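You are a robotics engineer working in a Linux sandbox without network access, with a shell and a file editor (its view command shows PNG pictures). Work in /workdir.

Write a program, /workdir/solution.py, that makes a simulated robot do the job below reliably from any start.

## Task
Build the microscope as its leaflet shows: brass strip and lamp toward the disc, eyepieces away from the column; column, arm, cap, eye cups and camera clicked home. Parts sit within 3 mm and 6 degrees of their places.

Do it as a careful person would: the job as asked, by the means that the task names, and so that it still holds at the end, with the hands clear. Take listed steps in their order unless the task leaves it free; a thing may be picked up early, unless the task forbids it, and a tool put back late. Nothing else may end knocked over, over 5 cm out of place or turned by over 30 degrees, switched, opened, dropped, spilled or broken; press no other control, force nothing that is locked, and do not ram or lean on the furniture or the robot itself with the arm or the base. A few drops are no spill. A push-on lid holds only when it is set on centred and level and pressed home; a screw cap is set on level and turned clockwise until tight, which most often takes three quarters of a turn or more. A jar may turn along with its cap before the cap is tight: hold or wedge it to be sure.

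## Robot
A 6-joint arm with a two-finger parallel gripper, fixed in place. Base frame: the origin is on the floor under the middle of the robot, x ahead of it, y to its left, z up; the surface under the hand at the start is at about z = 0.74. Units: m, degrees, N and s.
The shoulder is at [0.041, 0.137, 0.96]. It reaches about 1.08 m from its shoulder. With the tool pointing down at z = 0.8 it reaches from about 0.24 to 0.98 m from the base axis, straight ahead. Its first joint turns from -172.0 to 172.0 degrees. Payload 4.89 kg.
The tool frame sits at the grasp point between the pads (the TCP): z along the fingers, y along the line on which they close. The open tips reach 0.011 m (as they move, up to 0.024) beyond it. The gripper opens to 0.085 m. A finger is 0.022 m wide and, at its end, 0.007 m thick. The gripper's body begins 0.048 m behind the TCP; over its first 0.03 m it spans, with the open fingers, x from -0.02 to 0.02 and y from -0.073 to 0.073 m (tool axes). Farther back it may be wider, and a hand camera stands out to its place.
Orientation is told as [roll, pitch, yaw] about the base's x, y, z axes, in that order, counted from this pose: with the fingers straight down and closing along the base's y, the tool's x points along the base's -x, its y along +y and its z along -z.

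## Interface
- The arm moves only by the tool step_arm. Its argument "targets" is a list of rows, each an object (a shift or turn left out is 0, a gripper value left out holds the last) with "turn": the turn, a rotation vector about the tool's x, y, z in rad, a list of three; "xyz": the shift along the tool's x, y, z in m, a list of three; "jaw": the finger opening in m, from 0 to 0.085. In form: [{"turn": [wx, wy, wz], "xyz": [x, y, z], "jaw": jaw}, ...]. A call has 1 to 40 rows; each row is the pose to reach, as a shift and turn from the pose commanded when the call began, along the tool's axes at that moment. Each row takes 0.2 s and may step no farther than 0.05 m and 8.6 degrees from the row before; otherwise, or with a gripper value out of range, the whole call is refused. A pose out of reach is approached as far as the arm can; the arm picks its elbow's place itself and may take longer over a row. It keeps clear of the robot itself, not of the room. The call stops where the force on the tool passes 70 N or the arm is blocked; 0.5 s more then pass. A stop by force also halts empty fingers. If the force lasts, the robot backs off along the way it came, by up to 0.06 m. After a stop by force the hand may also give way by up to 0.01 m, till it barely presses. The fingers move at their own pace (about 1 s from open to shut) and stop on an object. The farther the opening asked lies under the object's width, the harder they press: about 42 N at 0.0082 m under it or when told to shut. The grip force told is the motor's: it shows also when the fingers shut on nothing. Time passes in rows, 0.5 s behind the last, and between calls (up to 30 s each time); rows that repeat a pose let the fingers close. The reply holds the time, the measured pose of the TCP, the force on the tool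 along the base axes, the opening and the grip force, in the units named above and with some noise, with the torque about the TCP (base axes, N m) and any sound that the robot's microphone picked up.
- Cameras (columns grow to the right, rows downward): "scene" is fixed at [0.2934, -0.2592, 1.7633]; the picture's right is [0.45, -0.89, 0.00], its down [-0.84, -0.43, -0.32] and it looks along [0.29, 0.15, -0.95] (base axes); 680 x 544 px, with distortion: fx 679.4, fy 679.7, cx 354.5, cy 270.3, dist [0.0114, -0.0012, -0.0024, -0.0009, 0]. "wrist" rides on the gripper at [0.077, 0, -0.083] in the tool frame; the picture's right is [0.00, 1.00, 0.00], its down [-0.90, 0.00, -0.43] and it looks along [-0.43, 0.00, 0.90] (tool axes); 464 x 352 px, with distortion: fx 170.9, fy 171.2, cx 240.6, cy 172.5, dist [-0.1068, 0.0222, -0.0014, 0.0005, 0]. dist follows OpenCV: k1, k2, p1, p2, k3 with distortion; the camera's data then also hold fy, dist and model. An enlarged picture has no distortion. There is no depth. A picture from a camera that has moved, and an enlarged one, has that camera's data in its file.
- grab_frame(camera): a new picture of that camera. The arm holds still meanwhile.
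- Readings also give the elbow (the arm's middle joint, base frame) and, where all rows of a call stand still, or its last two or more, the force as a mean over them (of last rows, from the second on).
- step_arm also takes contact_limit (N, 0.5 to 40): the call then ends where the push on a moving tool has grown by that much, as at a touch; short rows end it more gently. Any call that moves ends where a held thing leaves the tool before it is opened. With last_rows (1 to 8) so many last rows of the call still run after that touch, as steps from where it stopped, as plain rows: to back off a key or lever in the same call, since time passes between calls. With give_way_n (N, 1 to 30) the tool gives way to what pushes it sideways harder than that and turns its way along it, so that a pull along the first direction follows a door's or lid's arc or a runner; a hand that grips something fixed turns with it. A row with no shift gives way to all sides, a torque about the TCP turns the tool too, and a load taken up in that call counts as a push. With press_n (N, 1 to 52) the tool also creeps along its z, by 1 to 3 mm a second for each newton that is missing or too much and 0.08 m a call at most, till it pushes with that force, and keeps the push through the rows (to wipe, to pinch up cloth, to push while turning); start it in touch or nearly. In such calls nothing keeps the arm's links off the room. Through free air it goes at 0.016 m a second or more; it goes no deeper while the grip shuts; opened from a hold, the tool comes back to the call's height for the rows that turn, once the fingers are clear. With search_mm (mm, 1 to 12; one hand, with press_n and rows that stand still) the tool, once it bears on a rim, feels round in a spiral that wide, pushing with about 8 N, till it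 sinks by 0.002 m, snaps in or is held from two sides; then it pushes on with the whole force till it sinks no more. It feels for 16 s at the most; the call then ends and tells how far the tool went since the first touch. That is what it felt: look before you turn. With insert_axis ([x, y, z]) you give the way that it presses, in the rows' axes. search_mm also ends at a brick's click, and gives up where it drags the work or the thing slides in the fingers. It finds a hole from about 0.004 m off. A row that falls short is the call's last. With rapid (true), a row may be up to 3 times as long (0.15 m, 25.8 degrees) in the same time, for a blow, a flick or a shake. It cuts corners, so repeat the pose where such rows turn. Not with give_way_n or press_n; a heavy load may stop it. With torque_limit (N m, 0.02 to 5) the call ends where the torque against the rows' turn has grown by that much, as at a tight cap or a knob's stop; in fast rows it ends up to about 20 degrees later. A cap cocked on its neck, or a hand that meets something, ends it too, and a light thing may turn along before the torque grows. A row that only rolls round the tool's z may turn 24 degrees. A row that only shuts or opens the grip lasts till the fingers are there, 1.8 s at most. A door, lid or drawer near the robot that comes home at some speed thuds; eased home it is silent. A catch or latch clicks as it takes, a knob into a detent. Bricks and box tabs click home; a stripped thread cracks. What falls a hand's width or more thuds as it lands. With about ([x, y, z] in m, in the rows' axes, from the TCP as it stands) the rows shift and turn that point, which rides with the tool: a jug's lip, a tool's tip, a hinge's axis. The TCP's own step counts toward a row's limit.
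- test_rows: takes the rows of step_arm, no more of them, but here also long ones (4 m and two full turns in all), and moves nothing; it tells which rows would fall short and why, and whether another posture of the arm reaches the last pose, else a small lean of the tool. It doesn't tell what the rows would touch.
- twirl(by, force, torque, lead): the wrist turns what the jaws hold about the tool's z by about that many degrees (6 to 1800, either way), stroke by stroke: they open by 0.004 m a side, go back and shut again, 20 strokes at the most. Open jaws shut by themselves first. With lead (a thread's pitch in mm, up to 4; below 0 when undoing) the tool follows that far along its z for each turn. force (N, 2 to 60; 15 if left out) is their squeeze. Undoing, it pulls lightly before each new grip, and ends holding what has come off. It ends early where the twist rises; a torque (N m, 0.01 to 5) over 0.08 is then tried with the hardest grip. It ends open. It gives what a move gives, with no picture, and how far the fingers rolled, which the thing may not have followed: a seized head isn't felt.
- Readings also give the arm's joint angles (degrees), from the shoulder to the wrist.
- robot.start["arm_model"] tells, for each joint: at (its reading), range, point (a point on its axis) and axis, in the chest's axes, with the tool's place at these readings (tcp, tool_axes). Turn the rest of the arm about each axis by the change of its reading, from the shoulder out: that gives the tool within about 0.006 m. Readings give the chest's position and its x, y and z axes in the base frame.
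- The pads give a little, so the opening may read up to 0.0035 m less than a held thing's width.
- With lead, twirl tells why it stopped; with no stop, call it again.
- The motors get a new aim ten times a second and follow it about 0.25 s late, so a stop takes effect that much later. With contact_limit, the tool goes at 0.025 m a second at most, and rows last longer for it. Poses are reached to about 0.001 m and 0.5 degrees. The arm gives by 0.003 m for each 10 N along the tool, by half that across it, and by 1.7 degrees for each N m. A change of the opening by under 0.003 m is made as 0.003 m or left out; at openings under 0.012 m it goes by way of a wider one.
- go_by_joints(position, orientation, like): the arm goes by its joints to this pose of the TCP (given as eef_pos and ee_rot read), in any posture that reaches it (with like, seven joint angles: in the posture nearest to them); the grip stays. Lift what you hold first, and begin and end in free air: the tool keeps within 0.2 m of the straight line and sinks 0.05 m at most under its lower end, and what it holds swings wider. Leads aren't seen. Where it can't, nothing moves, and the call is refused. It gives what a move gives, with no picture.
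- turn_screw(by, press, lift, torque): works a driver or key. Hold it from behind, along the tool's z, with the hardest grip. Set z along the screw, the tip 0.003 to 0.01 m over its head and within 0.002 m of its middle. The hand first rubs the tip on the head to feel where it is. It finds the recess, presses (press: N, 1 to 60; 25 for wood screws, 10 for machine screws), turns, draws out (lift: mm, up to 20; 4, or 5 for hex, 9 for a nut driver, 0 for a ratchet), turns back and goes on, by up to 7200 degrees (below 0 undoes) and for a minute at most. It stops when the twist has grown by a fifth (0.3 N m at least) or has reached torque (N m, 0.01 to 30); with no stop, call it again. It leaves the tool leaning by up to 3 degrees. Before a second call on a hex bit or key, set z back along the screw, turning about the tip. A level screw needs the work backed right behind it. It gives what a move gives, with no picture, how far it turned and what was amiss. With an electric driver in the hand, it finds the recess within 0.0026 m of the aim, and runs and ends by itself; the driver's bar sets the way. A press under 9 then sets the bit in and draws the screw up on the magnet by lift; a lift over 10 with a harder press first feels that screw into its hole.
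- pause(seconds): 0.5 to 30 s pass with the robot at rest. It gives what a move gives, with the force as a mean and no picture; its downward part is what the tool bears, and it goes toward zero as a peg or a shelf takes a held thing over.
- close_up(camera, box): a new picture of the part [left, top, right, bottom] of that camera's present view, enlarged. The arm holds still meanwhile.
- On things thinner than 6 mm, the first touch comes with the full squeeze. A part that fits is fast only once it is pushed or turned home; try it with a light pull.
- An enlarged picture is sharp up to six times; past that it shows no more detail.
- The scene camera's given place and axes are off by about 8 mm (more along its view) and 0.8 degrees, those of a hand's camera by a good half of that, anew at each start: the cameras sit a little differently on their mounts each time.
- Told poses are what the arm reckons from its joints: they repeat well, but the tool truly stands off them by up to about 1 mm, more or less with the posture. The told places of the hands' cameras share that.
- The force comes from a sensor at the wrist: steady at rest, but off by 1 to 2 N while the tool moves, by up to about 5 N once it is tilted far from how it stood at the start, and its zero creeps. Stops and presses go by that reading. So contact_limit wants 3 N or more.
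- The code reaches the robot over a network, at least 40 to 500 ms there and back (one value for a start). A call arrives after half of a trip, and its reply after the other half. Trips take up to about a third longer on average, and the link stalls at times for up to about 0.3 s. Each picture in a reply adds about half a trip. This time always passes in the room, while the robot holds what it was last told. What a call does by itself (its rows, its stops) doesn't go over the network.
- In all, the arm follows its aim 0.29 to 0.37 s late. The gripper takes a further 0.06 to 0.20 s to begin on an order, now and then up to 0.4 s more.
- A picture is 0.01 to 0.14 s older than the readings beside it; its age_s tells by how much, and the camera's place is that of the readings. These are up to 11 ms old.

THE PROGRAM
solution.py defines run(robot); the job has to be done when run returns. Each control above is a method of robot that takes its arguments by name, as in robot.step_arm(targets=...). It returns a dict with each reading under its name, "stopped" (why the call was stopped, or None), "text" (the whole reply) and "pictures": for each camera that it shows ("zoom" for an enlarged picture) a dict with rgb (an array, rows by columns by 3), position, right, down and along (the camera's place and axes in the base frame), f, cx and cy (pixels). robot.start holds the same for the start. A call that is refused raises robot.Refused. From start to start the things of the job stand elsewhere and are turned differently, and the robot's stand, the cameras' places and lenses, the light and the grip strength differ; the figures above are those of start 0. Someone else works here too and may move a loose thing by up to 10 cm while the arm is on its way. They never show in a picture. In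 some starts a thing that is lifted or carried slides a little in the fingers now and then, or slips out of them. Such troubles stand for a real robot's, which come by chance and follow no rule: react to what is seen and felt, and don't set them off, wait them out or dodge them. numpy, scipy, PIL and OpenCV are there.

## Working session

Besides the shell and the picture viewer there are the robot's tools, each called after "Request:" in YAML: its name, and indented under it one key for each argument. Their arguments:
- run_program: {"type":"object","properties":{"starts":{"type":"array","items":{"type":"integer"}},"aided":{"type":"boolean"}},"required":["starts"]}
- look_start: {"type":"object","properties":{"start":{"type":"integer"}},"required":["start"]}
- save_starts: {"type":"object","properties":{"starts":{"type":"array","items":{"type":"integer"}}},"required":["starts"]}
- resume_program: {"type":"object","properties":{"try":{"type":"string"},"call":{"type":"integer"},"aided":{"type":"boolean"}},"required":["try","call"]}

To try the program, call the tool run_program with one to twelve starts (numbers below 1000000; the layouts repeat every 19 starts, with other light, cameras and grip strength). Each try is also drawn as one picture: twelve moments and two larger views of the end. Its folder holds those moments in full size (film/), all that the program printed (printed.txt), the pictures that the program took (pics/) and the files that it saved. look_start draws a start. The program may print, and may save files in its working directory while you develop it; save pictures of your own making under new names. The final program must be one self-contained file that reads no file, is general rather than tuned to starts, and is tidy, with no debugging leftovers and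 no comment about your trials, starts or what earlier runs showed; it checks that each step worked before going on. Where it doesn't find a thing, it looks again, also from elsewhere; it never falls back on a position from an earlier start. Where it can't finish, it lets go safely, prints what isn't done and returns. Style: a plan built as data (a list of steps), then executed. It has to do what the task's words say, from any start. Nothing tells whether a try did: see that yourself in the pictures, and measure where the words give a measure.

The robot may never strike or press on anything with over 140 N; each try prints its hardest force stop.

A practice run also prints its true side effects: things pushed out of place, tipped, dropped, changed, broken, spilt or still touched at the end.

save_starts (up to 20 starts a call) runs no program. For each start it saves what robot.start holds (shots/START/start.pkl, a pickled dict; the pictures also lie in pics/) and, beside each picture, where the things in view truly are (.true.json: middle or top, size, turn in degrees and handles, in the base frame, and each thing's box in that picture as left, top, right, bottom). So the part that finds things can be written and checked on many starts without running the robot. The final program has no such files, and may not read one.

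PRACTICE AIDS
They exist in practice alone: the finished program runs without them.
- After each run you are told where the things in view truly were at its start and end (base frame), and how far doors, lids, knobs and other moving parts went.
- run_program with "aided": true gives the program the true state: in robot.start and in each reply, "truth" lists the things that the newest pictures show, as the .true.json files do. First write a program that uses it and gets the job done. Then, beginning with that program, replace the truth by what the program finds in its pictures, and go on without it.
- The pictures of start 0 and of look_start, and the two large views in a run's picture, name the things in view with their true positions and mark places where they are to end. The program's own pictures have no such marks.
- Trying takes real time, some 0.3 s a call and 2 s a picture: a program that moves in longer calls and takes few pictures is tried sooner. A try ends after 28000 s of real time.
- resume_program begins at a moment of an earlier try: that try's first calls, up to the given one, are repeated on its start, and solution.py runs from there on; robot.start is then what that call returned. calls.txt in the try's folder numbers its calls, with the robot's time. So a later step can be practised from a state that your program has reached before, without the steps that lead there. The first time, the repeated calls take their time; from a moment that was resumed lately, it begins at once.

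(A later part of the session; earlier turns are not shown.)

```bash
cd /workdir && cat src/55_search.py src/58_scene.py
```

```text
# ---------------------------------------------------------------------------
# Searching pictures for a shape
# ---------------------------------------------------------------------------

DIRECTIONS = 8


def ramp(values, low, high):
    return np.clip((values - low) / (high - low), 0, 1)


def greenish(rgb):
    return (rgb[..., 1] > 1.13 * rgb[..., 0] + 2) & (rgb[..., 1] > 0.98 * rgb[..., 2]) & (rgb[..., 1] < 1.35 * rgb[..., 2])


def colours(view):
    """(lightness, redness, blueness) of each pixel, as logarithms relative to the board's green."""
    rgb = cv2.GaussianBlur(view.rgb, (0, 0), 0.8)
    board = greenish(rgb) & (view.known > 0)
    if board.mean() > 0.03:
        view.source.green = np.median(rgb[board], axis=0)
    ratio = np.log((rgb + 4) / (view.source.green + 4))
    return ratio.mean(2), ratio[..., 0] - ratio[..., 1], ratio[..., 2] - ratio[..., 1]


def tone_maps(view):
    """How well each pixel suits each tone."""
    light, red, blue = colours(view)
    grey = ramp(red, 0.05, 0.15) * ramp(red, 0.55, 0.4)
    dark = ramp(light, 0.15, -0.05) * ramp(blue - red, 0.6, 0.4) * ramp(red, 0.6, 0.45)
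    maps = {WHITE: grey * ramp(light, -0.6, -0.1) * (0.5 + 0.5 * ramp(blue - red, -0.36, -0.27)),
            DARK: dark * np.maximum(np.maximum(grey, ramp(light, -0.7, -1.1)), ramp(blue, 0.1, 0.2)),
            BLUE: ramp(blue - red, 0.3, 0.7),
            METAL: 0.85 * ramp(red, 0.55, 0.4) * ramp(blue - red, 0.6, 0.4),
            GLASS: 0.5 + 0.5 * ramp(blue - red, -0.1, 0.1) * ramp(blue, 0.1, 0.2),
            BRASS: ramp(blue, -0.05, -0.2) * ramp(light, 0.4, 0.0),
            GREEN: ramp(red, 0.17, 0.08) * ramp(blue, 0.2, 0.1)}
    return [maps[tone] for tone in sorted(maps)]


def edge_maps(view, reach):
    """For each direction, how near each pixel is to a clear edge that runs that way."""
    dx, dy = (cv2.Sobel(view.smooth, cv2.CV_32F, *order) / 8 for order in ((1, 0), (0, 1)))
    across = np.arctan2(2 * (dx * dy).mean(2), (dx * dx - dy * dy).mean(2)) / 2
    square = (dx * dx + dy * dy).mean(2)
    clarity = square / (square + view.grain ** 2) * view.known
    disc = cv2.getStructuringElement(cv2.MORPH_ELLIPSE, (2 * int(reach * 0.7) + 1,) * 2)
    suits = (clarity * np.sin(across - k * np.pi / DIRECTIONS) ** 16 for k in range(DIRECTIONS))
    return [cv2.GaussianBlur(cv2.dilate(suit.astype(np.float32), disc), (0, 0), reach / 2) for suit in suits]


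def silhouette(view, things):
    mask = np.zeros(view.known.shape, np.uint8)
    for shape, place in things:
        points = apply(place, shape.points)
        front = (apply(inverse(view.camera), points)[:, 2] > 0.01)[shape.quads].all(1)
        front &= shape.facing(apply(inverse(place), view.eye)) > 0
        for quad in np.round(view.pixels(points)[shape.quads[front]]).astype(np.int32):
            cv2.fillConvexPoly(mask, quad, 1)
    return mask > 0


@functools.lru_cache(None)
def aspect(shape, direction):
    """Edge points with their directions, and surface points with their tones, as seen from a direction."""
    eye = shape.middle + 0.4 * unit(direction)
    _, points, directions = shape.outline(eye, 56)
    faces, patches = shape.patches(eye, 28)
    return points, directions, patches, shape.tones[faces]


class Evidence:
    """A view's edge and tone maps, stacked into one picture, with the known things blanked."""

    def __init__(self, view, reach):
        self.view = view
        self.maps = np.array(edge_maps(view, reach) + tone_maps(view), np.float32)
        self.blank(view.hand)

    def blank(self, things):
        self.maps[:, silhouette(self.view, things) | (self.view.known == 0)] = 0.35

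    def scores(self, shape, rotation, middles):
        """How well the shape, turned so, suits each of some neighbouring places; NaN out of the picture."""
        view, camera, centre = self.view, self.view.camera, middles.mean(0)
        pixels = view.pixels(middles)
        inside = ((pixels > 10) & (pixels < view.size - 10)).all(1)
        out = np.full(len(middles), np.nan)
        if not inside.any():
            return out
        direction = tuple(np.round(4 * unit(view.eye - centre) @ rotation))
        points, directions, patches, tones = aspect(shape, direction)
        offsets = (np.r_[points, patches] - shape.middle) @ rotation.T
        along = offsets[:len(points)] + centre
        along = view.pixels(along + 1e-4 * directions @ rotation.T) - view.pixels(along)
        layers = np.r_[np.round(np.arctan2(along[:, 1], along[:, 0]) * DIRECTIONS / np.pi) % DIRECTIONS, DIRECTIONS + tones]
        local, offsets = apply(inverse(camera), middles[inside]).astype(np.float32), (offsets @ camera[:3, :3]).astype(np.float32)
        scale = np.float32(view.f) / (local[:, 2:] + offsets[:, 2])
        columns = (local[:, :1] + offsets[:, 0]) * scale + np.float32(view.centre[0])
        rows = np.clip((local[:, 1:2] + offsets[:, 1]) * scale + np.float32(view.centre[1]), 0, int(view.size[1]) - 1)
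        values = cv2.remap(self.maps.reshape(-1, view.size[0]), columns, rows + (layers * view.size[1]).astype(np.float32),
                           cv2.INTER_NEAREST, borderMode=cv2.BORDER_REPLICATE)
        out[inside] = values[:, :len(points)].mean(1) * values[:, len(points):].mean(1)
        return out


def search(shape, evidence, spots, turns, keep):
    """The likeliest poses of a shape that rests, in one of the turns, on one of the spots."""
    keys = np.floor(spots[:, :2] / 0.12) @ (1000, 1)
    cells = [np.flatnonzero(keys == key) for key in np.unique(keys)]
    table = np.zeros((len(turns), len(spots)))
    heights = [-((shape.points - shape.middle) @ turned[2, :3]).min() for turned in turns]
    for row, turned, height in zip(table, turns, heights):
        for cell in cells:
            scores = np.array([e.scores(shape, turned[:3, :3], spots[cell] + height * Z) for e in evidence])
            row[cell] = np.nansum(scores, 0) / (np.isfinite(scores).sum(0) + 0.3)
    found = []
    for _ in range(keep):
        k, spot = np.unravel_index(table.argmax(), table.shape)
        if table[k, spot] <= 0:
            break
        found.append(pose(spots[spot] + heights[k] * Z) @ turns[k] @ pose(-shape.middle))
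        near = np.linalg.norm(spots - spots[spot], axis=1) < 0.6 * shape.radius
        alike = np.array([np.trace(turned[:3, :3].T @ turns[k][:3, :3]) > 2.4 for turned in turns])
        table[np.ix_(alike, near)] = 0
        table[:, near] *= 0.85
    return found


def likeness(shape, place, evidence, others):
    """How well edges and tones bear out a pose, from 0 to 1."""
    tones = []
    for e in evidence:
        faces, points = shape.patches(apply(inverse(place), e.view.eye), 60)
        seen = ~e.view.hidden(apply(place, points), others)
        column, row = np.round(e.view.pixels(apply(place, points[seen]))).astype(int).T
        tones += list(e.maps[DIRECTIONS + shape.tones[faces[seen]], row, column])
    return support(shape, place, [e.view for e in evidence], others) * sum(tones) / (len(tones) + 3)


# ---------------------------------------------------------------------------
# What stands on the table
# ---------------------------------------------------------------------------

LOOSE_KINDS = (HEAD, ARM, COLUMN, ZOOM, CAMERA, DISC, SLEEVE, EYEPIECE, EYEPIECE, CUP, CUP, CAP, LAMP, ADAPTER)
CLUTTER_HEIGHT = 80


@dataclass(eq=False)
class Thing:
    """A part: its pose when last seen (None: unknown); once built in, its due pose on the foot and what bears it."""
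    kind: Kind
    place: np.ndarray = None
    home: np.ndarray = None
    base: "Thing" = None
    doubtful: bool = False

    def stands_on(self, other):
        return self is other or (self.base is not None and self.base.stands_on(other))

    @property
    def shape(self):
        return self.kind.shape

    @property
    def middle(self):
        return apply(self.place, self.shape.middle)


def grid(half_x, half_y, step):
    return np.mgrid[-half_x:half_x:step, -half_y:half_y:step, 0:1].transpose(1, 2, 3, 0)[:, :, 0]


def find_board(views):
    """The board's rough pose from its colour, with its y away from the robot; None if it isn't seen."""
    step, best = 0.006, (0.35, None)
    window = (round(0.3 / step), round(0.76 / step))
    for yaw in range(-180, 0, 2):
        points = apply(shift(0.6, 0, BOARD_TOP) @ turn(Z, yaw), grid(0.8, 0.6, step))
        votes = np.zeros((2, *points.shape[:2]), np.float32)
        for view in views:
            pixels = view.pixels(points)
            seen = view.read(view.known, pixels)
            votes += seen * greenish(view.read(view.rgb, pixels)), seen
        share = cv2.blur(votes[0] / np.maximum(votes[1], 1), window, borderType=cv2.BORDER_CONSTANT)
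        if share.max() > best[0]:
            best = share.max(), pose(points.reshape(-1, 3)[share.argmax()] - (BOARD_TOP - TABLE) * Z) @ turn(Z, yaw)
    return best[1]


def turns_of(kind, rests):
    """The turns in which to search for a kind."""
    step = np.clip(np.degrees(0.005 / kind.shape.radius), 7.5, 15)
    turns = []
    for rest in rests:
        sides = kind.sides if abs(rest[2, 2]) > 0.99 else 1
        angles = np.linspace(0, 360 / sides, round(360 / sides / step), endpoint=False) if sides else [0]
        turns += [turn(Z, angle) @ rest for angle in angles]
    return turns


class Scene:
    """The poses of the parts and of everything that the hand has to keep clear of."""

    def __init__(self):
        self.board = None
        self.foot = Thing(FOOT, home=pose())
        self.things = [self.foot, *(Thing(kind) for kind in LOOSE_KINDS)]
        self.leaflet = []
        self.clutter = []

    def solids(self, *but):
        """The (shape, pose) of the things that may hide others."""
        parts = [(t.shape, t.place) for t in self.things if t.place is not None and t not in but]
        return [(BOARD, self.board), *self.leaflet, *parts]

    def floor(self, points):
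        """The height of what lies under the points."""
        on_board = (np.abs(apply(inverse(self.board), points)[..., :2]) < (0.38, 0.15)).all(-1)
        height = np.where(on_board, BOARD_TOP, TABLE)
        if self.foot.place is not None:
            on_foot = (np.abs(apply(inverse(self.foot.place), points)[..., :2]) < (0.085, 0.11)).all(-1)
            height = np.where(on_foot, BOARD_TOP + 0.0163, height)
        return height

    def spots(self, step, half_x=0.52, half_y=0.27):
        points = apply(self.board, grid(half_x, half_y, step).reshape(-1, 3))
        for _, place in self.leaflet:
            local = apply(inverse(place), points)
            points = points[(np.abs(local[:, 0]) > 0.212) | (local[:, 1] < 0.012)]
        return np.c_[points[:, :2], self.floor(points)]

    def free_spots(self, thing, count=2):
        """The places on the board that lie farthest from all other things."""
        spots = self.spots(0.01, 0.37 - thing.shape.radius, 0.14 - thing.shape.radius)
        points = np.c_[spots[:, :2], np.full(len(spots), BOARD_TOP + 0.012)]
        solids = [(HOLDERS, self.board), *self.solids(thing)[1:], *self.clutter]
        room = np.min([shape.clearance(apply(inverse(place), points)) for shape, place in solids], axis=0)
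        merit, found = np.minimum(room, 0.11) - 0.05 * np.linalg.norm(spots[:, :2] - (0.55, 0), axis=1), []
        for _ in range(count):
            found.append(spots[merit.argmax()])
            merit[np.linalg.norm(spots - found[-1], axis=1) < 0.08] = -np.inf
        return found

    def carry_along(self, thing, place):
        """Gives a built-in thing a new pose, and moves all that it bears along with it."""
        change = place @ inverse(thing.place)
        for other in self.things:
            if other.stands_on(thing):
                other.place = change @ other.place

    def settled(self, kind, place, views, others):
        """The pose refitted as standing flat on the floor, where the views allow that."""
        place = max((place @ twin for twin in kind.twins(1)[::kind.sides or 1]), key=lambda p: p[2, 2])
        middle, tilt = apply(place, kind.shape.middle), angle_between(place[:3, 2], Z)
        if tilt < 10:
            flat = pose((*middle[:2], self.floor(middle) + kind.shape.middle[2])) @ turn(Z, heading(place))
            flat = fit(kind.shape, flat @ pose(-kind.shape.middle), spread(2, 0.3, 0.05, 3), views, others, (1, 0.5, 0))
            if support(kind.shape, flat, views, others) > support(kind.shape, place, views, others) - 0.035:
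                return flat
        if kind.sides == 0:
            level = unit(np.cross(Z, place[:3, 2]))
            place = pose(place[:3, 3], np.c_[level, np.cross(place[:3, 2], level), place[:3, 2]])
        return place

    def candidates(self, thing, guesses, evidence):
        """(quality, pose) for each guess after fitting, the best first."""
        views, others, rated = [e.view for e in evidence], self.solids(thing), []
        loose = [t for t in self.things if t is not thing and t.place is not None and t.home is None]
        taken = [(HOLDERS, self.board), *((t.shape, t.place) for t in loose)]
        for guess in guesses:
            place = fit(thing.shape, guess, spread(4, 4, 8, 8), views, others, (3, 2, 1.2, 0.6, 0), count=140)
            core = apply(place, thing.shape.middle + 0.5 * (thing.shape.surface(20) - thing.shape.middle))
            clash = any((shape.clearance(apply(inverse(where), core)) < 0.002).mean() > 0.5 for shape, where in taken)
            rated.append((0 if clash else likeness(thing.shape, place, evidence, others), place))
        return sorted(rated, key=lambda pair: -pair[0])

    def find(self, things, views, hints):
        """Searches the views for the things: where they are expected, then standing, then tipped over."""
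        evidence = [Evidence(view, 3) for view in views]
        for e in evidence:
            e.blank([(HOLDERS, self.board), *((t.shape, t.place) for t in self.things if t.place is not None)])
        guesses = {thing: list(hints.get(thing, ())) for thing in things}
        for stage, least in (("expected", 0.48), ("standing", 0.55), ("tipped", 0.55), ("again", 0.48), ("again", 0.4)):
            for thing in (t for t in things if t.place is None):
                rests = {"standing": [pose()], "tipped": thing.kind.rests}.get(stage)
                if rests:
                    spots = self.spots(0.006 if thing.shape.radius > 0.05 else 0.004)
                    guesses[thing] += search(thing.shape, evidence, spots, turns_of(thing.kind, rests), 5)
                rated = self.candidates(thing, guesses[thing], evidence)
                guesses[thing] = [place for _, place in rated[:4]]
                if rated: log('   find', thing.kind.name, stage, np.array([q for q, _ in rated[:3]]))  #DEV
                if rated and rated[0][0] > least:
                    thing.doubtful = stage == "again"
                    thing.place = self.settled(thing.kind, rated[0][1], views, self.solids(thing))
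                    for e in evidence:
                        e.blank([(thing.shape, thing.place)])

    def find_foot(self, views, calibrate):
        """The foot's pose, found with or without a first calibration of the camera; None if it isn't seen."""
        evidence = [Evidence(view, 8) for view in views]
        spots = self.spots(0.008, 0.42, 0.2)
        spots[:, 2] = BOARD_TOP
        camera, mount, rated = views[0].source, views[0].source.mount, []
        for guess in search(FOOT.shape, evidence, spots, [turn(Z, a) for a in range(0, 360, 6)], 4):
            for flip in (0, 180):
                place = fit(FOOT.shape, guess @ turn(Z, flip), spread(10, 0.5, 0.1, 5), views,
                            blurs=(10, 6, 4, 2, 1, 0), calibrate=calibrate)
                rated.append((support(FOOT.shape, place, views), place, camera.mount))
                camera.mount = mount
        quality, place, mount = max(rated, key=lambda r: r[0])
        log('   foot', np.sort([r[0] for r in rated])[::-1])  #DEV
        if quality > (0.55 if calibrate else 0.4):
            camera.mount = mount
            return place
        return None

    def fit_board(self, views):
        others = [(FOOT.shape, self.foot.place)]
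        places = [fit(BOARD, self.board @ turn(Z, flip), spread(15, 0.2, 0.02, 3), views, others,
                      (15, 8, 4, 2, 1, 0), count=600) for flip in (0, 180)]
        self.board = max(places, key=lambda place: support(BOARD, place, views, others))

    def find_leaflet(self, view, views):
        """Finds the leaflet in a view of the whole of it; tells whether it is there."""
        spots = apply(self.board @ shift(y=0.33), grid(0.35, 0.14, 0.007).reshape(-1, 3))
        turns = [turn(Z, heading(self.board) + angle) for angle in range(-40, 41, 2)]
        others, rated = self.solids(), []
        for guess in search(LEAFLET, [Evidence(view, 4)], spots, turns, 5):
            place = fit(LEAFLET, guess, spread(8, 0.5, 0.3, 3), [view, *views], others, (6, 4, 2, 1, 0), count=400)
            rated.append((support(LEAFLET, place, [view], others, 1.0), place))
        quality, place = max(rated, key=lambda pair: pair[0])
        log('   leaflet', np.array([q for q, _ in rated]), place[:3, 3] * 1000, round(heading(place), 1))  #DEV
        if quality > 0.45:
            self.leaflet = [(LEAFLET, place)]
        return quality > 0.45

    def find_clutter(self, views):
        """Boxes round whatever dark or coloured lies beside the board and is no part."""
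        step = 0.004
        points = apply(self.board @ shift(z=0.015), grid(0.64, 0.4, step))
        votes = np.zeros((2, *points.shape[:2]))
        for view in views:
            light, red, blue = colours(view)
            known = [*self.solids(), *view.hand]
            free = (view.known > 0) & (cv2.dilate(silhouette(view, known).astype(np.uint8), np.ones((9, 9))) == 0)
            odd = (red > 0.6) | (blue - red > 0.2) | ((light < -0.25) & (blue - red > -0.28))
            pixels = view.pixels(points)
            votes += view.read(odd & free, pixels), view.read(free, pixels)
        taken = (votes[0] > 0.7 * votes[1]) & (apply(inverse(self.board), points)[..., 1] > -0.17)
        taken = cv2.morphologyEx(taken.astype(np.uint8), cv2.MORPH_OPEN, np.ones((4, 4)))
        count, labels = cv2.connectedComponents(taken)
        self.clutter = []
        for label in range(1, count):
            if (labels == label).sum() * step ** 2 > 0.04 ** 2:
                centre, size, angle = cv2.minAreaRect((points[labels == label][:, :2] / MM).astype(np.float32))
                box = block(size[0] / 2, size[1] / 2, min(size) / 5, 0, CLUTTER_HEIGHT, DARK)
                self.clutter.append((Shape(box), pose((*np.multiply(centre, MM), TABLE)) @ turn(Z, angle)))
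```

```bash
cd /workdir && cat src/60_planning.py
```

```text
# ---------------------------------------------------------------------------
# Planning grasps and ways
# ---------------------------------------------------------------------------

HOVER = 0.06
STEEPEST_TOOL = 66
LEANS = sorted({*range(-180, 180, 15), -38, 38, -52, 52}, key=abs)


class Obstacles:
    """The table and some (shape, pose) pairs."""

    def __init__(self, solids):
        self.solids = []
        for shape, place in solids:
            points = apply(place, shape.points)
            self.solids.append((shape, inverse(place), points.min(0), points.max(0)))

    def clearance(self, points, radii=0.0, horizon=0.03):
        """The distance of each point from the nearest obstacle, up to `horizon`."""
        radii = np.broadcast_to(radii, len(points))
        nearest = np.minimum(points[:, 2] - TABLE - radii, horizon)
        reach = (radii + horizon)[:, None]
        first, last = (points - reach).min(0), (points + reach).max(0)
        for shape, back, low, high in self.solids:
            if (last > low).all() and (first < high).all():
                near = np.flatnonzero(((points > low - reach) & (points < high + reach)).all(1))
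                nearest[near] = np.minimum(nearest[near], shape.clearance(apply(back, points[near])) - radii[near])
        return nearest


@dataclass
class Grasp:
    """The tool's pose in a part's frame, and the part's width there."""
    tool: np.ndarray
    width: float
    cost: float

    @property
    def opening(self):
        return min(self.width + 0.013, OPEN)

    @property
    def release(self):
        return min(self.width + 0.009, OPEN)


@dataclass
class Goal:
    """A pose for a part, which it reaches against the direction `out` over the distance `way`."""
    place: np.ndarray
    out: np.ndarray
    way: float
    cost: float = 0.0

    @property
    def mouth(self):
        return self.place[:3, 3] + self.way * self.out


@dataclass
class Choice:
    cost: float = np.inf
    thing: Thing = None
    grasp: Grasp = None
    goal: Goal = None


def backed(tool, distance):
    return tool @ shift(z=-distance)


class Planner:
    """Finds a grasp that suits both the place where a thing lies and one of its goals."""

    def __init__(self, kinematics, scene, thing, with_clutter=True, failed_picks=()):
        self.kinematics, self.scene, self.thing, self.failed_picks = kinematics, scene, thing, failed_picks
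        self.obstacles = Obstacles(scene.solids(thing) + scene.clutter * with_clutter)
        self.known_costs = {}

    def cramp(self, tools, jaw):
        """A cost for how near the robot comes to obstacles and to its limits in these poses."""
        points, worst = hand_points(round(jaw / MM)), 0.0
        for tool in tools:
            room, balls = self.kinematics.solve(tool)
            if room < 4:
                return np.inf
            gaps = self.obstacles.clearance(apply(tool, points)) / MM
            tips, hand = gaps[:PAD_POINTS].min(), gaps[PAD_POINTS:].min()
            arm = self.obstacles.clearance(balls[:, :3], balls[:, 3]).min() / MM
            if tips < 1.0 or hand < 2.0 or arm < 3.0:
                return np.inf
            worst = max(worst, 1.5 * ramp(tips, 4, 0) + 1.5 * ramp(hand, 12, 0) + ramp(arm, 25, 0) + ramp(room, 20, 0))
        return worst

    def grasps(self):
        """The grasps that point down far enough where the thing lies, with the tips clear of the floor."""
        place, found = self.thing.place, []
        for site, lean, flip in itertools.product(self.thing.kind.sites, LEANS, (0, 180)):
            width = site.width * MM
            tool = (at(*site.point) @ turn(Z, site.across) @ turn(Y, -site.slope) @ turn(X, lean) @ turn(Z, 90 + flip)
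                    @ TOOL_DOWN @ shift(z=site.bite * MM - tip_of(width)))
            world = place @ tool
            tilt, slope = angle_between(world[:3, 2], -Z), abs(90 - angle_between(world[:3, 1], Z))
            if tilt > STEEPEST_TOOL or slope > 32:
                continue
            tips = apply(world, hand_points(round(site.width))[:PAD_POINTS])
            lift = max(0.0, (self.scene.floor(tips) + 2 * MM - tips[:, 2]).max())
            if lift < 6 * MM:
                cost = site.cost + abs(lean) / 60 + (tilt / 50) ** 2 + slope / 10 + lift / (4 * MM)
                found.append(Grasp(inverse(place) @ moved(world, lift * Z), width, cost))
        return sorted(found, key=lambda grasp: grasp.cost)

    def fits_hand(self, grasp):
        """Whether only the pads touch the thing, on the way in and when shut."""
        for back, jaw in ((0, grasp.width + 3 * MM), (0.012, grasp.opening), (0.03, grasp.opening)):
            points = apply(backed(grasp.tool, back), hand_points(round(jaw / MM)))
            if self.thing.shape.clearance(points).min() < 0.3 * MM:
                return False
        return True

    def pick_cost(self, grasp):
        tool = self.thing.place @ grasp.tool
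        way_in = [backed(tool, back) for back in (0, 0.015, 0.035, HOVER)]
        cost = self.cramp(way_in + [moved(tool, up * Z) for up in (0.03, 0.08)], grasp.opening)
        if cost == np.inf or not self.fits_hand(grasp):
            return np.inf
        cost += sum(np.abs(twist(inverse(tool) @ failed) / (0.02, 0.02, 0.02, 0.4, 0.4, 0.4)).max() < 1
                    for failed in self.failed_picks)
        skin = apply(self.thing.place, self.thing.shape.surface(40))
        return cost + 4 * self.blindness(backed(tool, HOVER), skin) + abs(self.kinematics.roll(tool)) / 400

    def goal_cost(self, grasp, goal):
        tool = goal.place @ grasp.tool
        tilt = angle_between(tool[:3, 2], -Z)
        if tilt > STEEPEST_TOOL:
            return np.inf
        key = (np.round(tool[:3] * 500).astype(int).tobytes(), grasp.width)
        if key not in self.known_costs:
            backs = np.r_[np.arange(0, goal.way, 0.02), goal.way, goal.way + 0.05]
            cost = self.cramp([moved(tool, back * goal.out) for back in backs], grasp.width)
            if cost < np.inf:
                cost = max(cost, self.cramp([backed(tool, back) for back in (0, 0.02, HOVER)], grasp.release))
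            if cost < np.inf:
                hover = moved(tool, (goal.way + 0.015) * goal.out)
                rim = goal.mouth + 0.003 * goal.out + 0.012 * np.r_[goal.place[:3, :2].T, -goal.place[:3, :2].T]
                cost += 2 * self.blindness(hover, rim) + (tilt / 50) ** 2 + abs(self.kinematics.roll(tool)) / 400
            self.known_costs[key] = cost
        return self.known_costs[key]

    def blindness(self, tool, points):
        """The share of the points that other things hide from the hand camera."""
        eye = apply(tool, (0.077, 0, -0.083))
        points, hidden = points + 0.01 * unit(eye - points), np.zeros(len(points), bool)
        for shape, place in self.scene.solids(self.thing):
            hidden |= shape.hides(apply(inverse(place), eye), apply(inverse(place), points))
        return hidden.mean()

    def best(self, goals, in_hand=None):
        """The cheapest choice of grasp and goal; with the grasp `in_hand`, of the goal alone."""
        choice = Choice()
        for grasp in [in_hand] if in_hand else self.grasps():
            if grasp.cost >= choice.cost or not goals:
                break
            cost = grasp.cost + (0 if in_hand else self.pick_cost(grasp))
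            for goal in goals if cost < choice.cost else ():
                total = cost + goal.cost + self.goal_cost(grasp, goal)
                if total < choice.cost:
                    choice = Choice(total, self.thing, grasp, goal)
        return choice

    def resting_goals(self, rest):
        """Goals that lay the thing down in the given turn where the board is free."""
        shape, goals = self.thing.shape, []
        height = -((shape.points - shape.middle) @ rest[2, :3]).min()
        for spot in self.scene.free_spots(self.thing):
            goals += [Goal(pose(spot + height * Z) @ turn(Z, angle) @ rest @ pose(-shape.middle), Z, 0.0)
                      for angle in range(0, 360, 30)]
        return goals

    def detour(self, goals):
        """A choice that lays the thing down in such a way that a second grasp can bring it to a goal."""
        thing, place, best = self.thing, self.thing.place, Choice()
        for rest in (pose(), pose(rotation=place[:3, :3]), *thing.kind.rests):
            stops = [stop for stop in self.resting_goals(rest)[:12] if self.best([stop]).grasp]
            for stop in stops:
                thing.place = stop.place
                stop.cost = self.best(goals).cost
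            thing.place = place
            best = self.best([stop for stop in stops if stop.cost < np.inf])
            if best.grasp:
                break
        return best


def find_way(kinematics, obstacles, start, end, points):
    """Poses that go up, across and down from start to end, as low as the points on the tool allow."""
    lowest = max(start[2, 3], end[2, 3])
    for height in (*np.arange(lowest, 1.22, 0.02), max(lowest, 1.22)):
        up, over = (moved(p, (height - p[2, 3]) * Z) for p in (start, end))
        across = kinematics.between(up, over, 0.015, 5)
        shares = np.linspace(0, 1, len(across) + 1)[1:]
        at_ends = [obstacles.clearance(apply(p, points)).min() for p in (start, end)]
        length = np.linalg.norm(up[:3, 3] - over[:3, 3]) + 0.1 * np.linalg.norm(vector_of(inverse(up) @ over))
        for share, tool in zip(shares, across):
            wanted = min(0.02, at_ends[0] + 0.3 * share * length, at_ends[1] + 0.3 * (1 - share) * length) - 1e-6
            balls = kinematics.solve(tool)[1]
            if (obstacles.clearance(apply(tool, points)).min() < wanted
                    or obstacles.clearance(balls[:, :3], balls[:, 3]).min() < 0):
                break
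        else:
            break
    legs = [(start, up), (up, over), (over, end)]
    return [p for a, b in legs if np.abs(a - b).max() > 1e-4 for p in (*kinematics.between(a, b, 0.04, 7), b)]
```

```bash
cd /workdir && sed -n 1,280p src/70_job.py
```

```text
# ---------------------------------------------------------------------------
# The plan
# ---------------------------------------------------------------------------

@dataclass(frozen=True)
class Step:
    """One part to build in: its pose on the foot, the part that takes it, how far the two overlap (mm),
    and the push that clicks it home (N)."""
    name: str
    kind: Kind
    home: np.ndarray
    onto: str
    overlap: float
    push: float = 0.0

    @property
    def entered(self):
        """How far short of its seat the part is once it is past the rim; a catch holds it off by some mm."""
        return max(self.overlap - 2.5, self.overlap / 2, 5.0 if self.push else 0.0) * MM


HEAD_HOME = at(0, -20, 133)
EYEPIECE_HOMES = [HEAD_HOME @ mouth @ at(z=-19.3) for mouth in EYE_TUBES]
PLAN = [
    Step("stage disc", DISC, at(0, -20, 16), "foot", 3),
    Step("lamp", LAMP, at(64, -20, 16), "foot", 14),
    Step("column", COLUMN, at(0, 75, 16), "foot", 34, push=32),
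    Step("sleeve", SLEEVE, at(0, 75, 50), "column", 156),
    Step("focus arm", ARM, at(0, 75, 95), "column", 111, push=32),
    Step("column cap", CAP, at(0, 75, 198), "column", 8, push=25),
    Step("zoom body", ZOOM, at(0, -20, 77.5), "focus arm", 42),
    Step("head", HEAD, HEAD_HOME, "zoom body", 14),
    Step("left eyepiece", EYEPIECE, EYEPIECE_HOMES[0], "head", 19.3),
    Step("right eyepiece", EYEPIECE, EYEPIECE_HOMES[1], "head", 19.3),
    Step("left eye cup", CUP, EYEPIECE_HOMES[0] @ at(z=38.5), "left eyepiece", 3.5, push=21),
    Step("right eye cup", CUP, EYEPIECE_HOMES[1] @ at(z=38.5), "right eyepiece", 3.5, push=21),
    Step("camera adapter", ADAPTER, HEAD_HOME @ at(0, 12, 49), "head", 14),
    Step("camera", CAMERA, HEAD_HOME @ at(0, 12, 85), "camera adapter", 5, push=25),
]
ATTEMPTS = 8
SQUEEZE = 0.012


# ---------------------------------------------------------------------------
# Carrying it out
# ---------------------------------------------------------------------------

class Mishap(Exception):
    """Something went wrong that a new attempt may mend."""


class Misplaced(Mishap):
    """Things are not where they were last seen."""


def slip_spread():
    """How far a part may have slid and turned between the pads, in the tool's axes."""
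    return np.r_[np.array([5, 1, 5]) * MM, np.radians([2, 10, 4])]


def levelled(place, due, pivot):
    """The pose, turned about a point till its z is that of the due pose."""
    return pose(pivot, swing(place[:3, 2], due[:3, 2])) @ pose(-pivot) @ place


class Job:
    def __init__(self, robot):
        self.arm = Arm(robot)
        self.camera = HandCamera(self.arm)
        self.scene = Scene()
        self.built = {"foot": self.scene.foot}
        self.held = None
        self.grasp = None
        self.clicks_before = 0
        self.failed_picks = []

    # Moving and looking

    def carried(self, tool):
        return [(self.held.shape, tool @ inverse(self.grasp.tool))] if self.held else []

    def planner(self, thing, with_clutter=True):
        return Planner(self.arm.kinematics, self.scene, thing, with_clutter, self.failed_picks)

    def moving_points(self, jaw=None):
        """Points all over the hand and what it holds, in the tool frame."""
        held = [apply(place, shape.skin) for shape, place in self.carried(pose())]
        return np.concatenate([hand_points(round(max(self.arm.jaw, jaw or 0) / MM)), *held])

    def travel(self, target, jaw=None):
        arm = self.arm
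        solids = self.scene.solids() + self.scene.clutter if self.scene.board is not None else []
        way = find_way(arm.kinematics, Obstacles(solids), arm.aim, target, self.moving_points(jaw))
        if not arm.follow(way or [target], jaw):
            raise Misplaced("the arm was stopped on its way")
        log('  travel top', round(max([p[2, 3] for p in way] + [0]), 3), 'miss', show(target, self.arm.tool))  #DEV
        arm.sync()
        if np.linalg.norm((arm.tool - target)[:3, 3]) > 0.004:
            arm.slide(target)
            arm.sync()
        self.check_hold()

    def look(self, points, least_zoom=1.0):
        view = self.camera.look(points, least_zoom)
        view.hand += self.carried(view.tool)
        return view

    def viewpoint(self, point, yaw, pitch, distance):
        """The tool pose from which the camera sees the point clear of the fingers."""
        turned = turn(Z, yaw) @ turn(Y, pitch) @ TOOL_DOWN
        sight = self.camera.mount[:3, 3] + distance * unit(self.camera.mount[:3, 2] + (0.12, 0, 0.05))
        return pose(point - apply(turned, sight)) @ turned

    def survey(self, second=False):
        """Views of the whole board from four places; a second survey takes other places."""
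        board, views = self.scene.board, []
        hang = max([apply(place, shape.points)[:, 2].max() for shape, place in self.carried(pose())] + [0.02])
        ahead, pitch = (-0.04, -12) if second else (0.07, 0)
        stations = (-0.4, -0.15, 0.15, 0.4) if second else (-0.3, -0.1, 0.1, 0.3)
        for x in stations[::-1 if apply(inverse(board), self.arm.aim[:3, 3])[0] > 0 else 1]:
            self.travel(pose((*apply(board, (x, ahead, 0))[:2], 1.06 + hang)) @ turn(Y, pitch) @ TOOL_DOWN,
                        None if self.held else OPEN)
            views.append(self.look(apply(board, [(x + dx, y, 0) for dx in (-0.27, 0, 0.27) for y in (-0.22, 0.28)]), 2.4))
        return views

    # Getting to know the table

    def explore(self):
        scene = self.scene
        self.find_board()
        for second in (False, True):
            views = self.survey(second)
            scene.foot.place = scene.find_foot(views, calibrate=True)
            if scene.foot.place is not None:
                break
        else:
            raise Mishap("the foot is not to be seen")
        self.calibrate(views)
        scene.fit_board(views)
        self.find_leaflet(views)
        column = next(thing for thing in scene.things if thing.kind is COLUMN)
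        self.find_parts(views, {column: [scene.board @ COLUMN_HOLDER @ turn(Z, 90 * k) for k in range(4)]})

    def find_board(self):
        self.travel(moved(self.arm.aim, (1.2 - self.arm.aim[2, 3]) * Z), OPEN)
        views = []
        for y in (-0.05, 0.3, -0.4):
            self.travel(shift(0.55, y, 1.2) @ TOOL_DOWN)
            views.append(self.look(apply(shift(0.58, y, TABLE), grid(0.36, 0.72, 0.03).reshape(-1, 3))))
            self.scene.board = find_board(views)
            if self.scene.board is not None:
                return
        raise Mishap("the work board is not to be seen")

    def calibrate(self, views):
        """Corrects the camera's mount from views of the foot all round."""
        foot, views = self.scene.foot, list(views)
        for yaw, pitch, distance in ((90, -20, 0.33), (0, 0, 0.3), (-90, -20, 0.33)):
            self.travel(self.viewpoint(foot.middle, yaw, pitch, distance))
            views.append(self.look(apply(foot.place, foot.shape.points), 3.0))
        foot.place = fit(FOOT.shape, foot.place, spread(5, 0.3, 0.02, 3), views, blurs=(5, 3, 2, 1, 0.5, 0, 0),
                         count=400, calibrate=True)
        log('  mount', show(self.camera.told_mount, self.camera.mount, axes=self.camera.told_mount), np.array([support(FOOT.shape, foot.place, [v]) for v in views]))  #DEV
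        for v in views[-3:]: snap('calib', v, [(FOOT.shape, foot.place)])  #DEV

    def find_leaflet(self, views):
        scene = self.scene
        for x in (0.05, -0.15, 0.25):
            self.travel(pose((*apply(scene.board, (x, -0.02, 0))[:2], 1.16)) @ turn(Y, -28) @ TOOL_DOWN)
            space = [(x + dx, y, z) for dx in (-0.36, 0, 0.36) for y, z in ((0.13, 0), (0.33, 0.29))]
            view = self.look(apply(scene.board, space))
            found = scene.find_leaflet(view, views)
            snap('leaflet', view, scene.leaflet)  #DEV
            if found:
                return

    def find_parts(self, views, hints):
        """Finds all loose parts in the views of a survey, and surveys from elsewhere if one is missing."""
        scene = self.scene
        loose = [thing for thing in scene.things if thing.home is None and thing is not self.held]
        for thing in loose:
            thing.place, thing.doubtful = None, False
        scene.find(loose, views, hints)
        if any(thing.place is None or thing.doubtful for thing in loose):
            views = views + self.survey(second=True)
            for thing in (t for t in loose if t.doubtful):
                hints[thing], thing.place = [thing.place], None
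            scene.find(loose, views, hints)
        scene.find_clutter(views)
        for v in views: snap('survey', v, scene.solids() + scene.clutter)  #DEV

    def look_round(self, step):
        """Finds the foot and the loose parts anew."""
        scene, foot, views = self.scene, self.scene.foot, self.survey()
        others = [(t.shape, t.place) for t in self.built.values() if t is not foot]
        quality, place = refit(FOOT.shape, foot.place, views, others, spread(1, 0.1, 0.02, 0.5), spread(6, 0.1, 0.02, 5))
        if quality < 0.55:
            place = scene.find_foot(views, calibrate=False)
        if place is not None:
            scene.carry_along(foot, place)
        hints = {thing: [] if thing.place is None else [thing.place] for thing in scene.things}
        for thing in (t for t in scene.things if t.kind is step.kind and t.place is None):
            hints[thing].append(self.seat(step))
        self.find_parts(views, hints)

    # Taking a part

    def seat(self, step, onto_place=None):
        onto = self.built[step.onto]
        return (onto.place if onto_place is None else onto_place) @ inverse(onto.home) @ step.home

    def goals(self, step):
        seat = self.seat(step)
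        return [Goal(seat @ twin, seat[:3, 2], step.overlap * MM) for twin in step.kind.twins()]

    def nearest_goal(self, step, place):
        return max(self.goals(step), key=lambda goal: np.trace(inverse(goal.place) @ place))

    def misfit(self, step, place):
        """How far a pose is from the seat: (mm sideways, mm short, degrees tilted, degrees turned)."""
        seat = self.seat(step)
        off = max((inverse(seat) @ place @ twin for twin in step.kind.twins()), key=np.trace)
        x, y, z = (apply(off, step.kind.shape.middle) - step.kind.shape.middle) / MM
        return np.hypot(x, y), z, angle_between(off[:3, 2], Z), abs(heading(off)) if step.kind.sides else 0.0

    def seated(self, step, place):
        sideways, short, tilted, turned = self.misfit(step, place)
        return max(sideways, abs(short)) < 3 and tilted < 6 and turned < 4

    def started(self, step, place):
        """Whether a part in that pose is already partly in its seat."""
        sideways, short, tilted, _ = self.misfit(step, place)
        return sideways < 4 and short < step.overlap - 1 and tilted < 8

    def loose(self, step):
        return [t for t in self.scene.things if t.kind is step.kind and t.home is None and t.place is not None]

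    def choose(self, step):
        """The loose part for a step and how to take it: straight to its seat if that can be done."""
        things = self.loose(step)
        if not things:
            raise Misplaced(f"no {step.kind.name} is to be seen")
        goals = self.goals(step)
        for thing in things:
            if self.started(step, thing.place):
                return self.planner(thing).best([self.nearest_goal(step, thing.place)]), True
        for with_clutter, direct in itertools.product((True, False), repeat=2):
            planners = [self.planner(thing, with_clutter) for thing in things]
            choice = min((p.best(goals) if direct else p.detour(goals) for p in planners), key=lambda c: c.cost)
            if choice.grasp:
                return choice, direct
        raise Misplaced(f"the {step.kind.name} cannot be reached")

    def fetch(self, step):
        """Takes the part for a step in a grasp that suits its seat."""
        for _ in range(3):
            choice, direct = self.choose(step)
            if choice.grasp is None:
                break
            started = self.started(step, choice.thing.place)
            log(f'  plan {choice.cost:.2f} direct {direct} started {started} grasp', choice.grasp.tool[:3, 3] * 1000, choice.grasp.tool[:3, 2], round(choice.grasp.width, 4), 'pick', (choice.thing.place @ choice.grasp.tool)[:3, 2], 'put', (choice.goal.place @ choice.grasp.tool)[:3, 2], (choice.goal.place @ choice.grasp.tool)[:3, 0])  #DEV
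            self.take(choice.thing, choice.grasp)
            if started:
                return
            self.lift()
            if direct:
                return
            self.set_down(choice.goal)
        raise Misplaced(f"no grasp on the {step.kind.name} suits its seat")

    def sight(self, thing, leeway):
        """Looks at a loose thing from close by and corrects its pose, which may be off by `leeway`."""
        view, before = self.look(apply(thing.place, thing.shape.points)), thing.middle
        usual = spread(1.5, 0.4, 0.2, 2) if thing.place[2, 2] > 0.99995 else spread(1.2, 0.8, 2, 2)
        quality, place = refit(thing.shape, thing.place, [view], self.scene.solids(thing), usual, spread(5, 1.5, 3, 10))
        snap('sight ' + thing.kind.name, view, [(thing.shape, place)])  #DEV
        if quality < 0.48:
            raise Misplaced(f"the {thing.kind.name} is no longer where it was")
```

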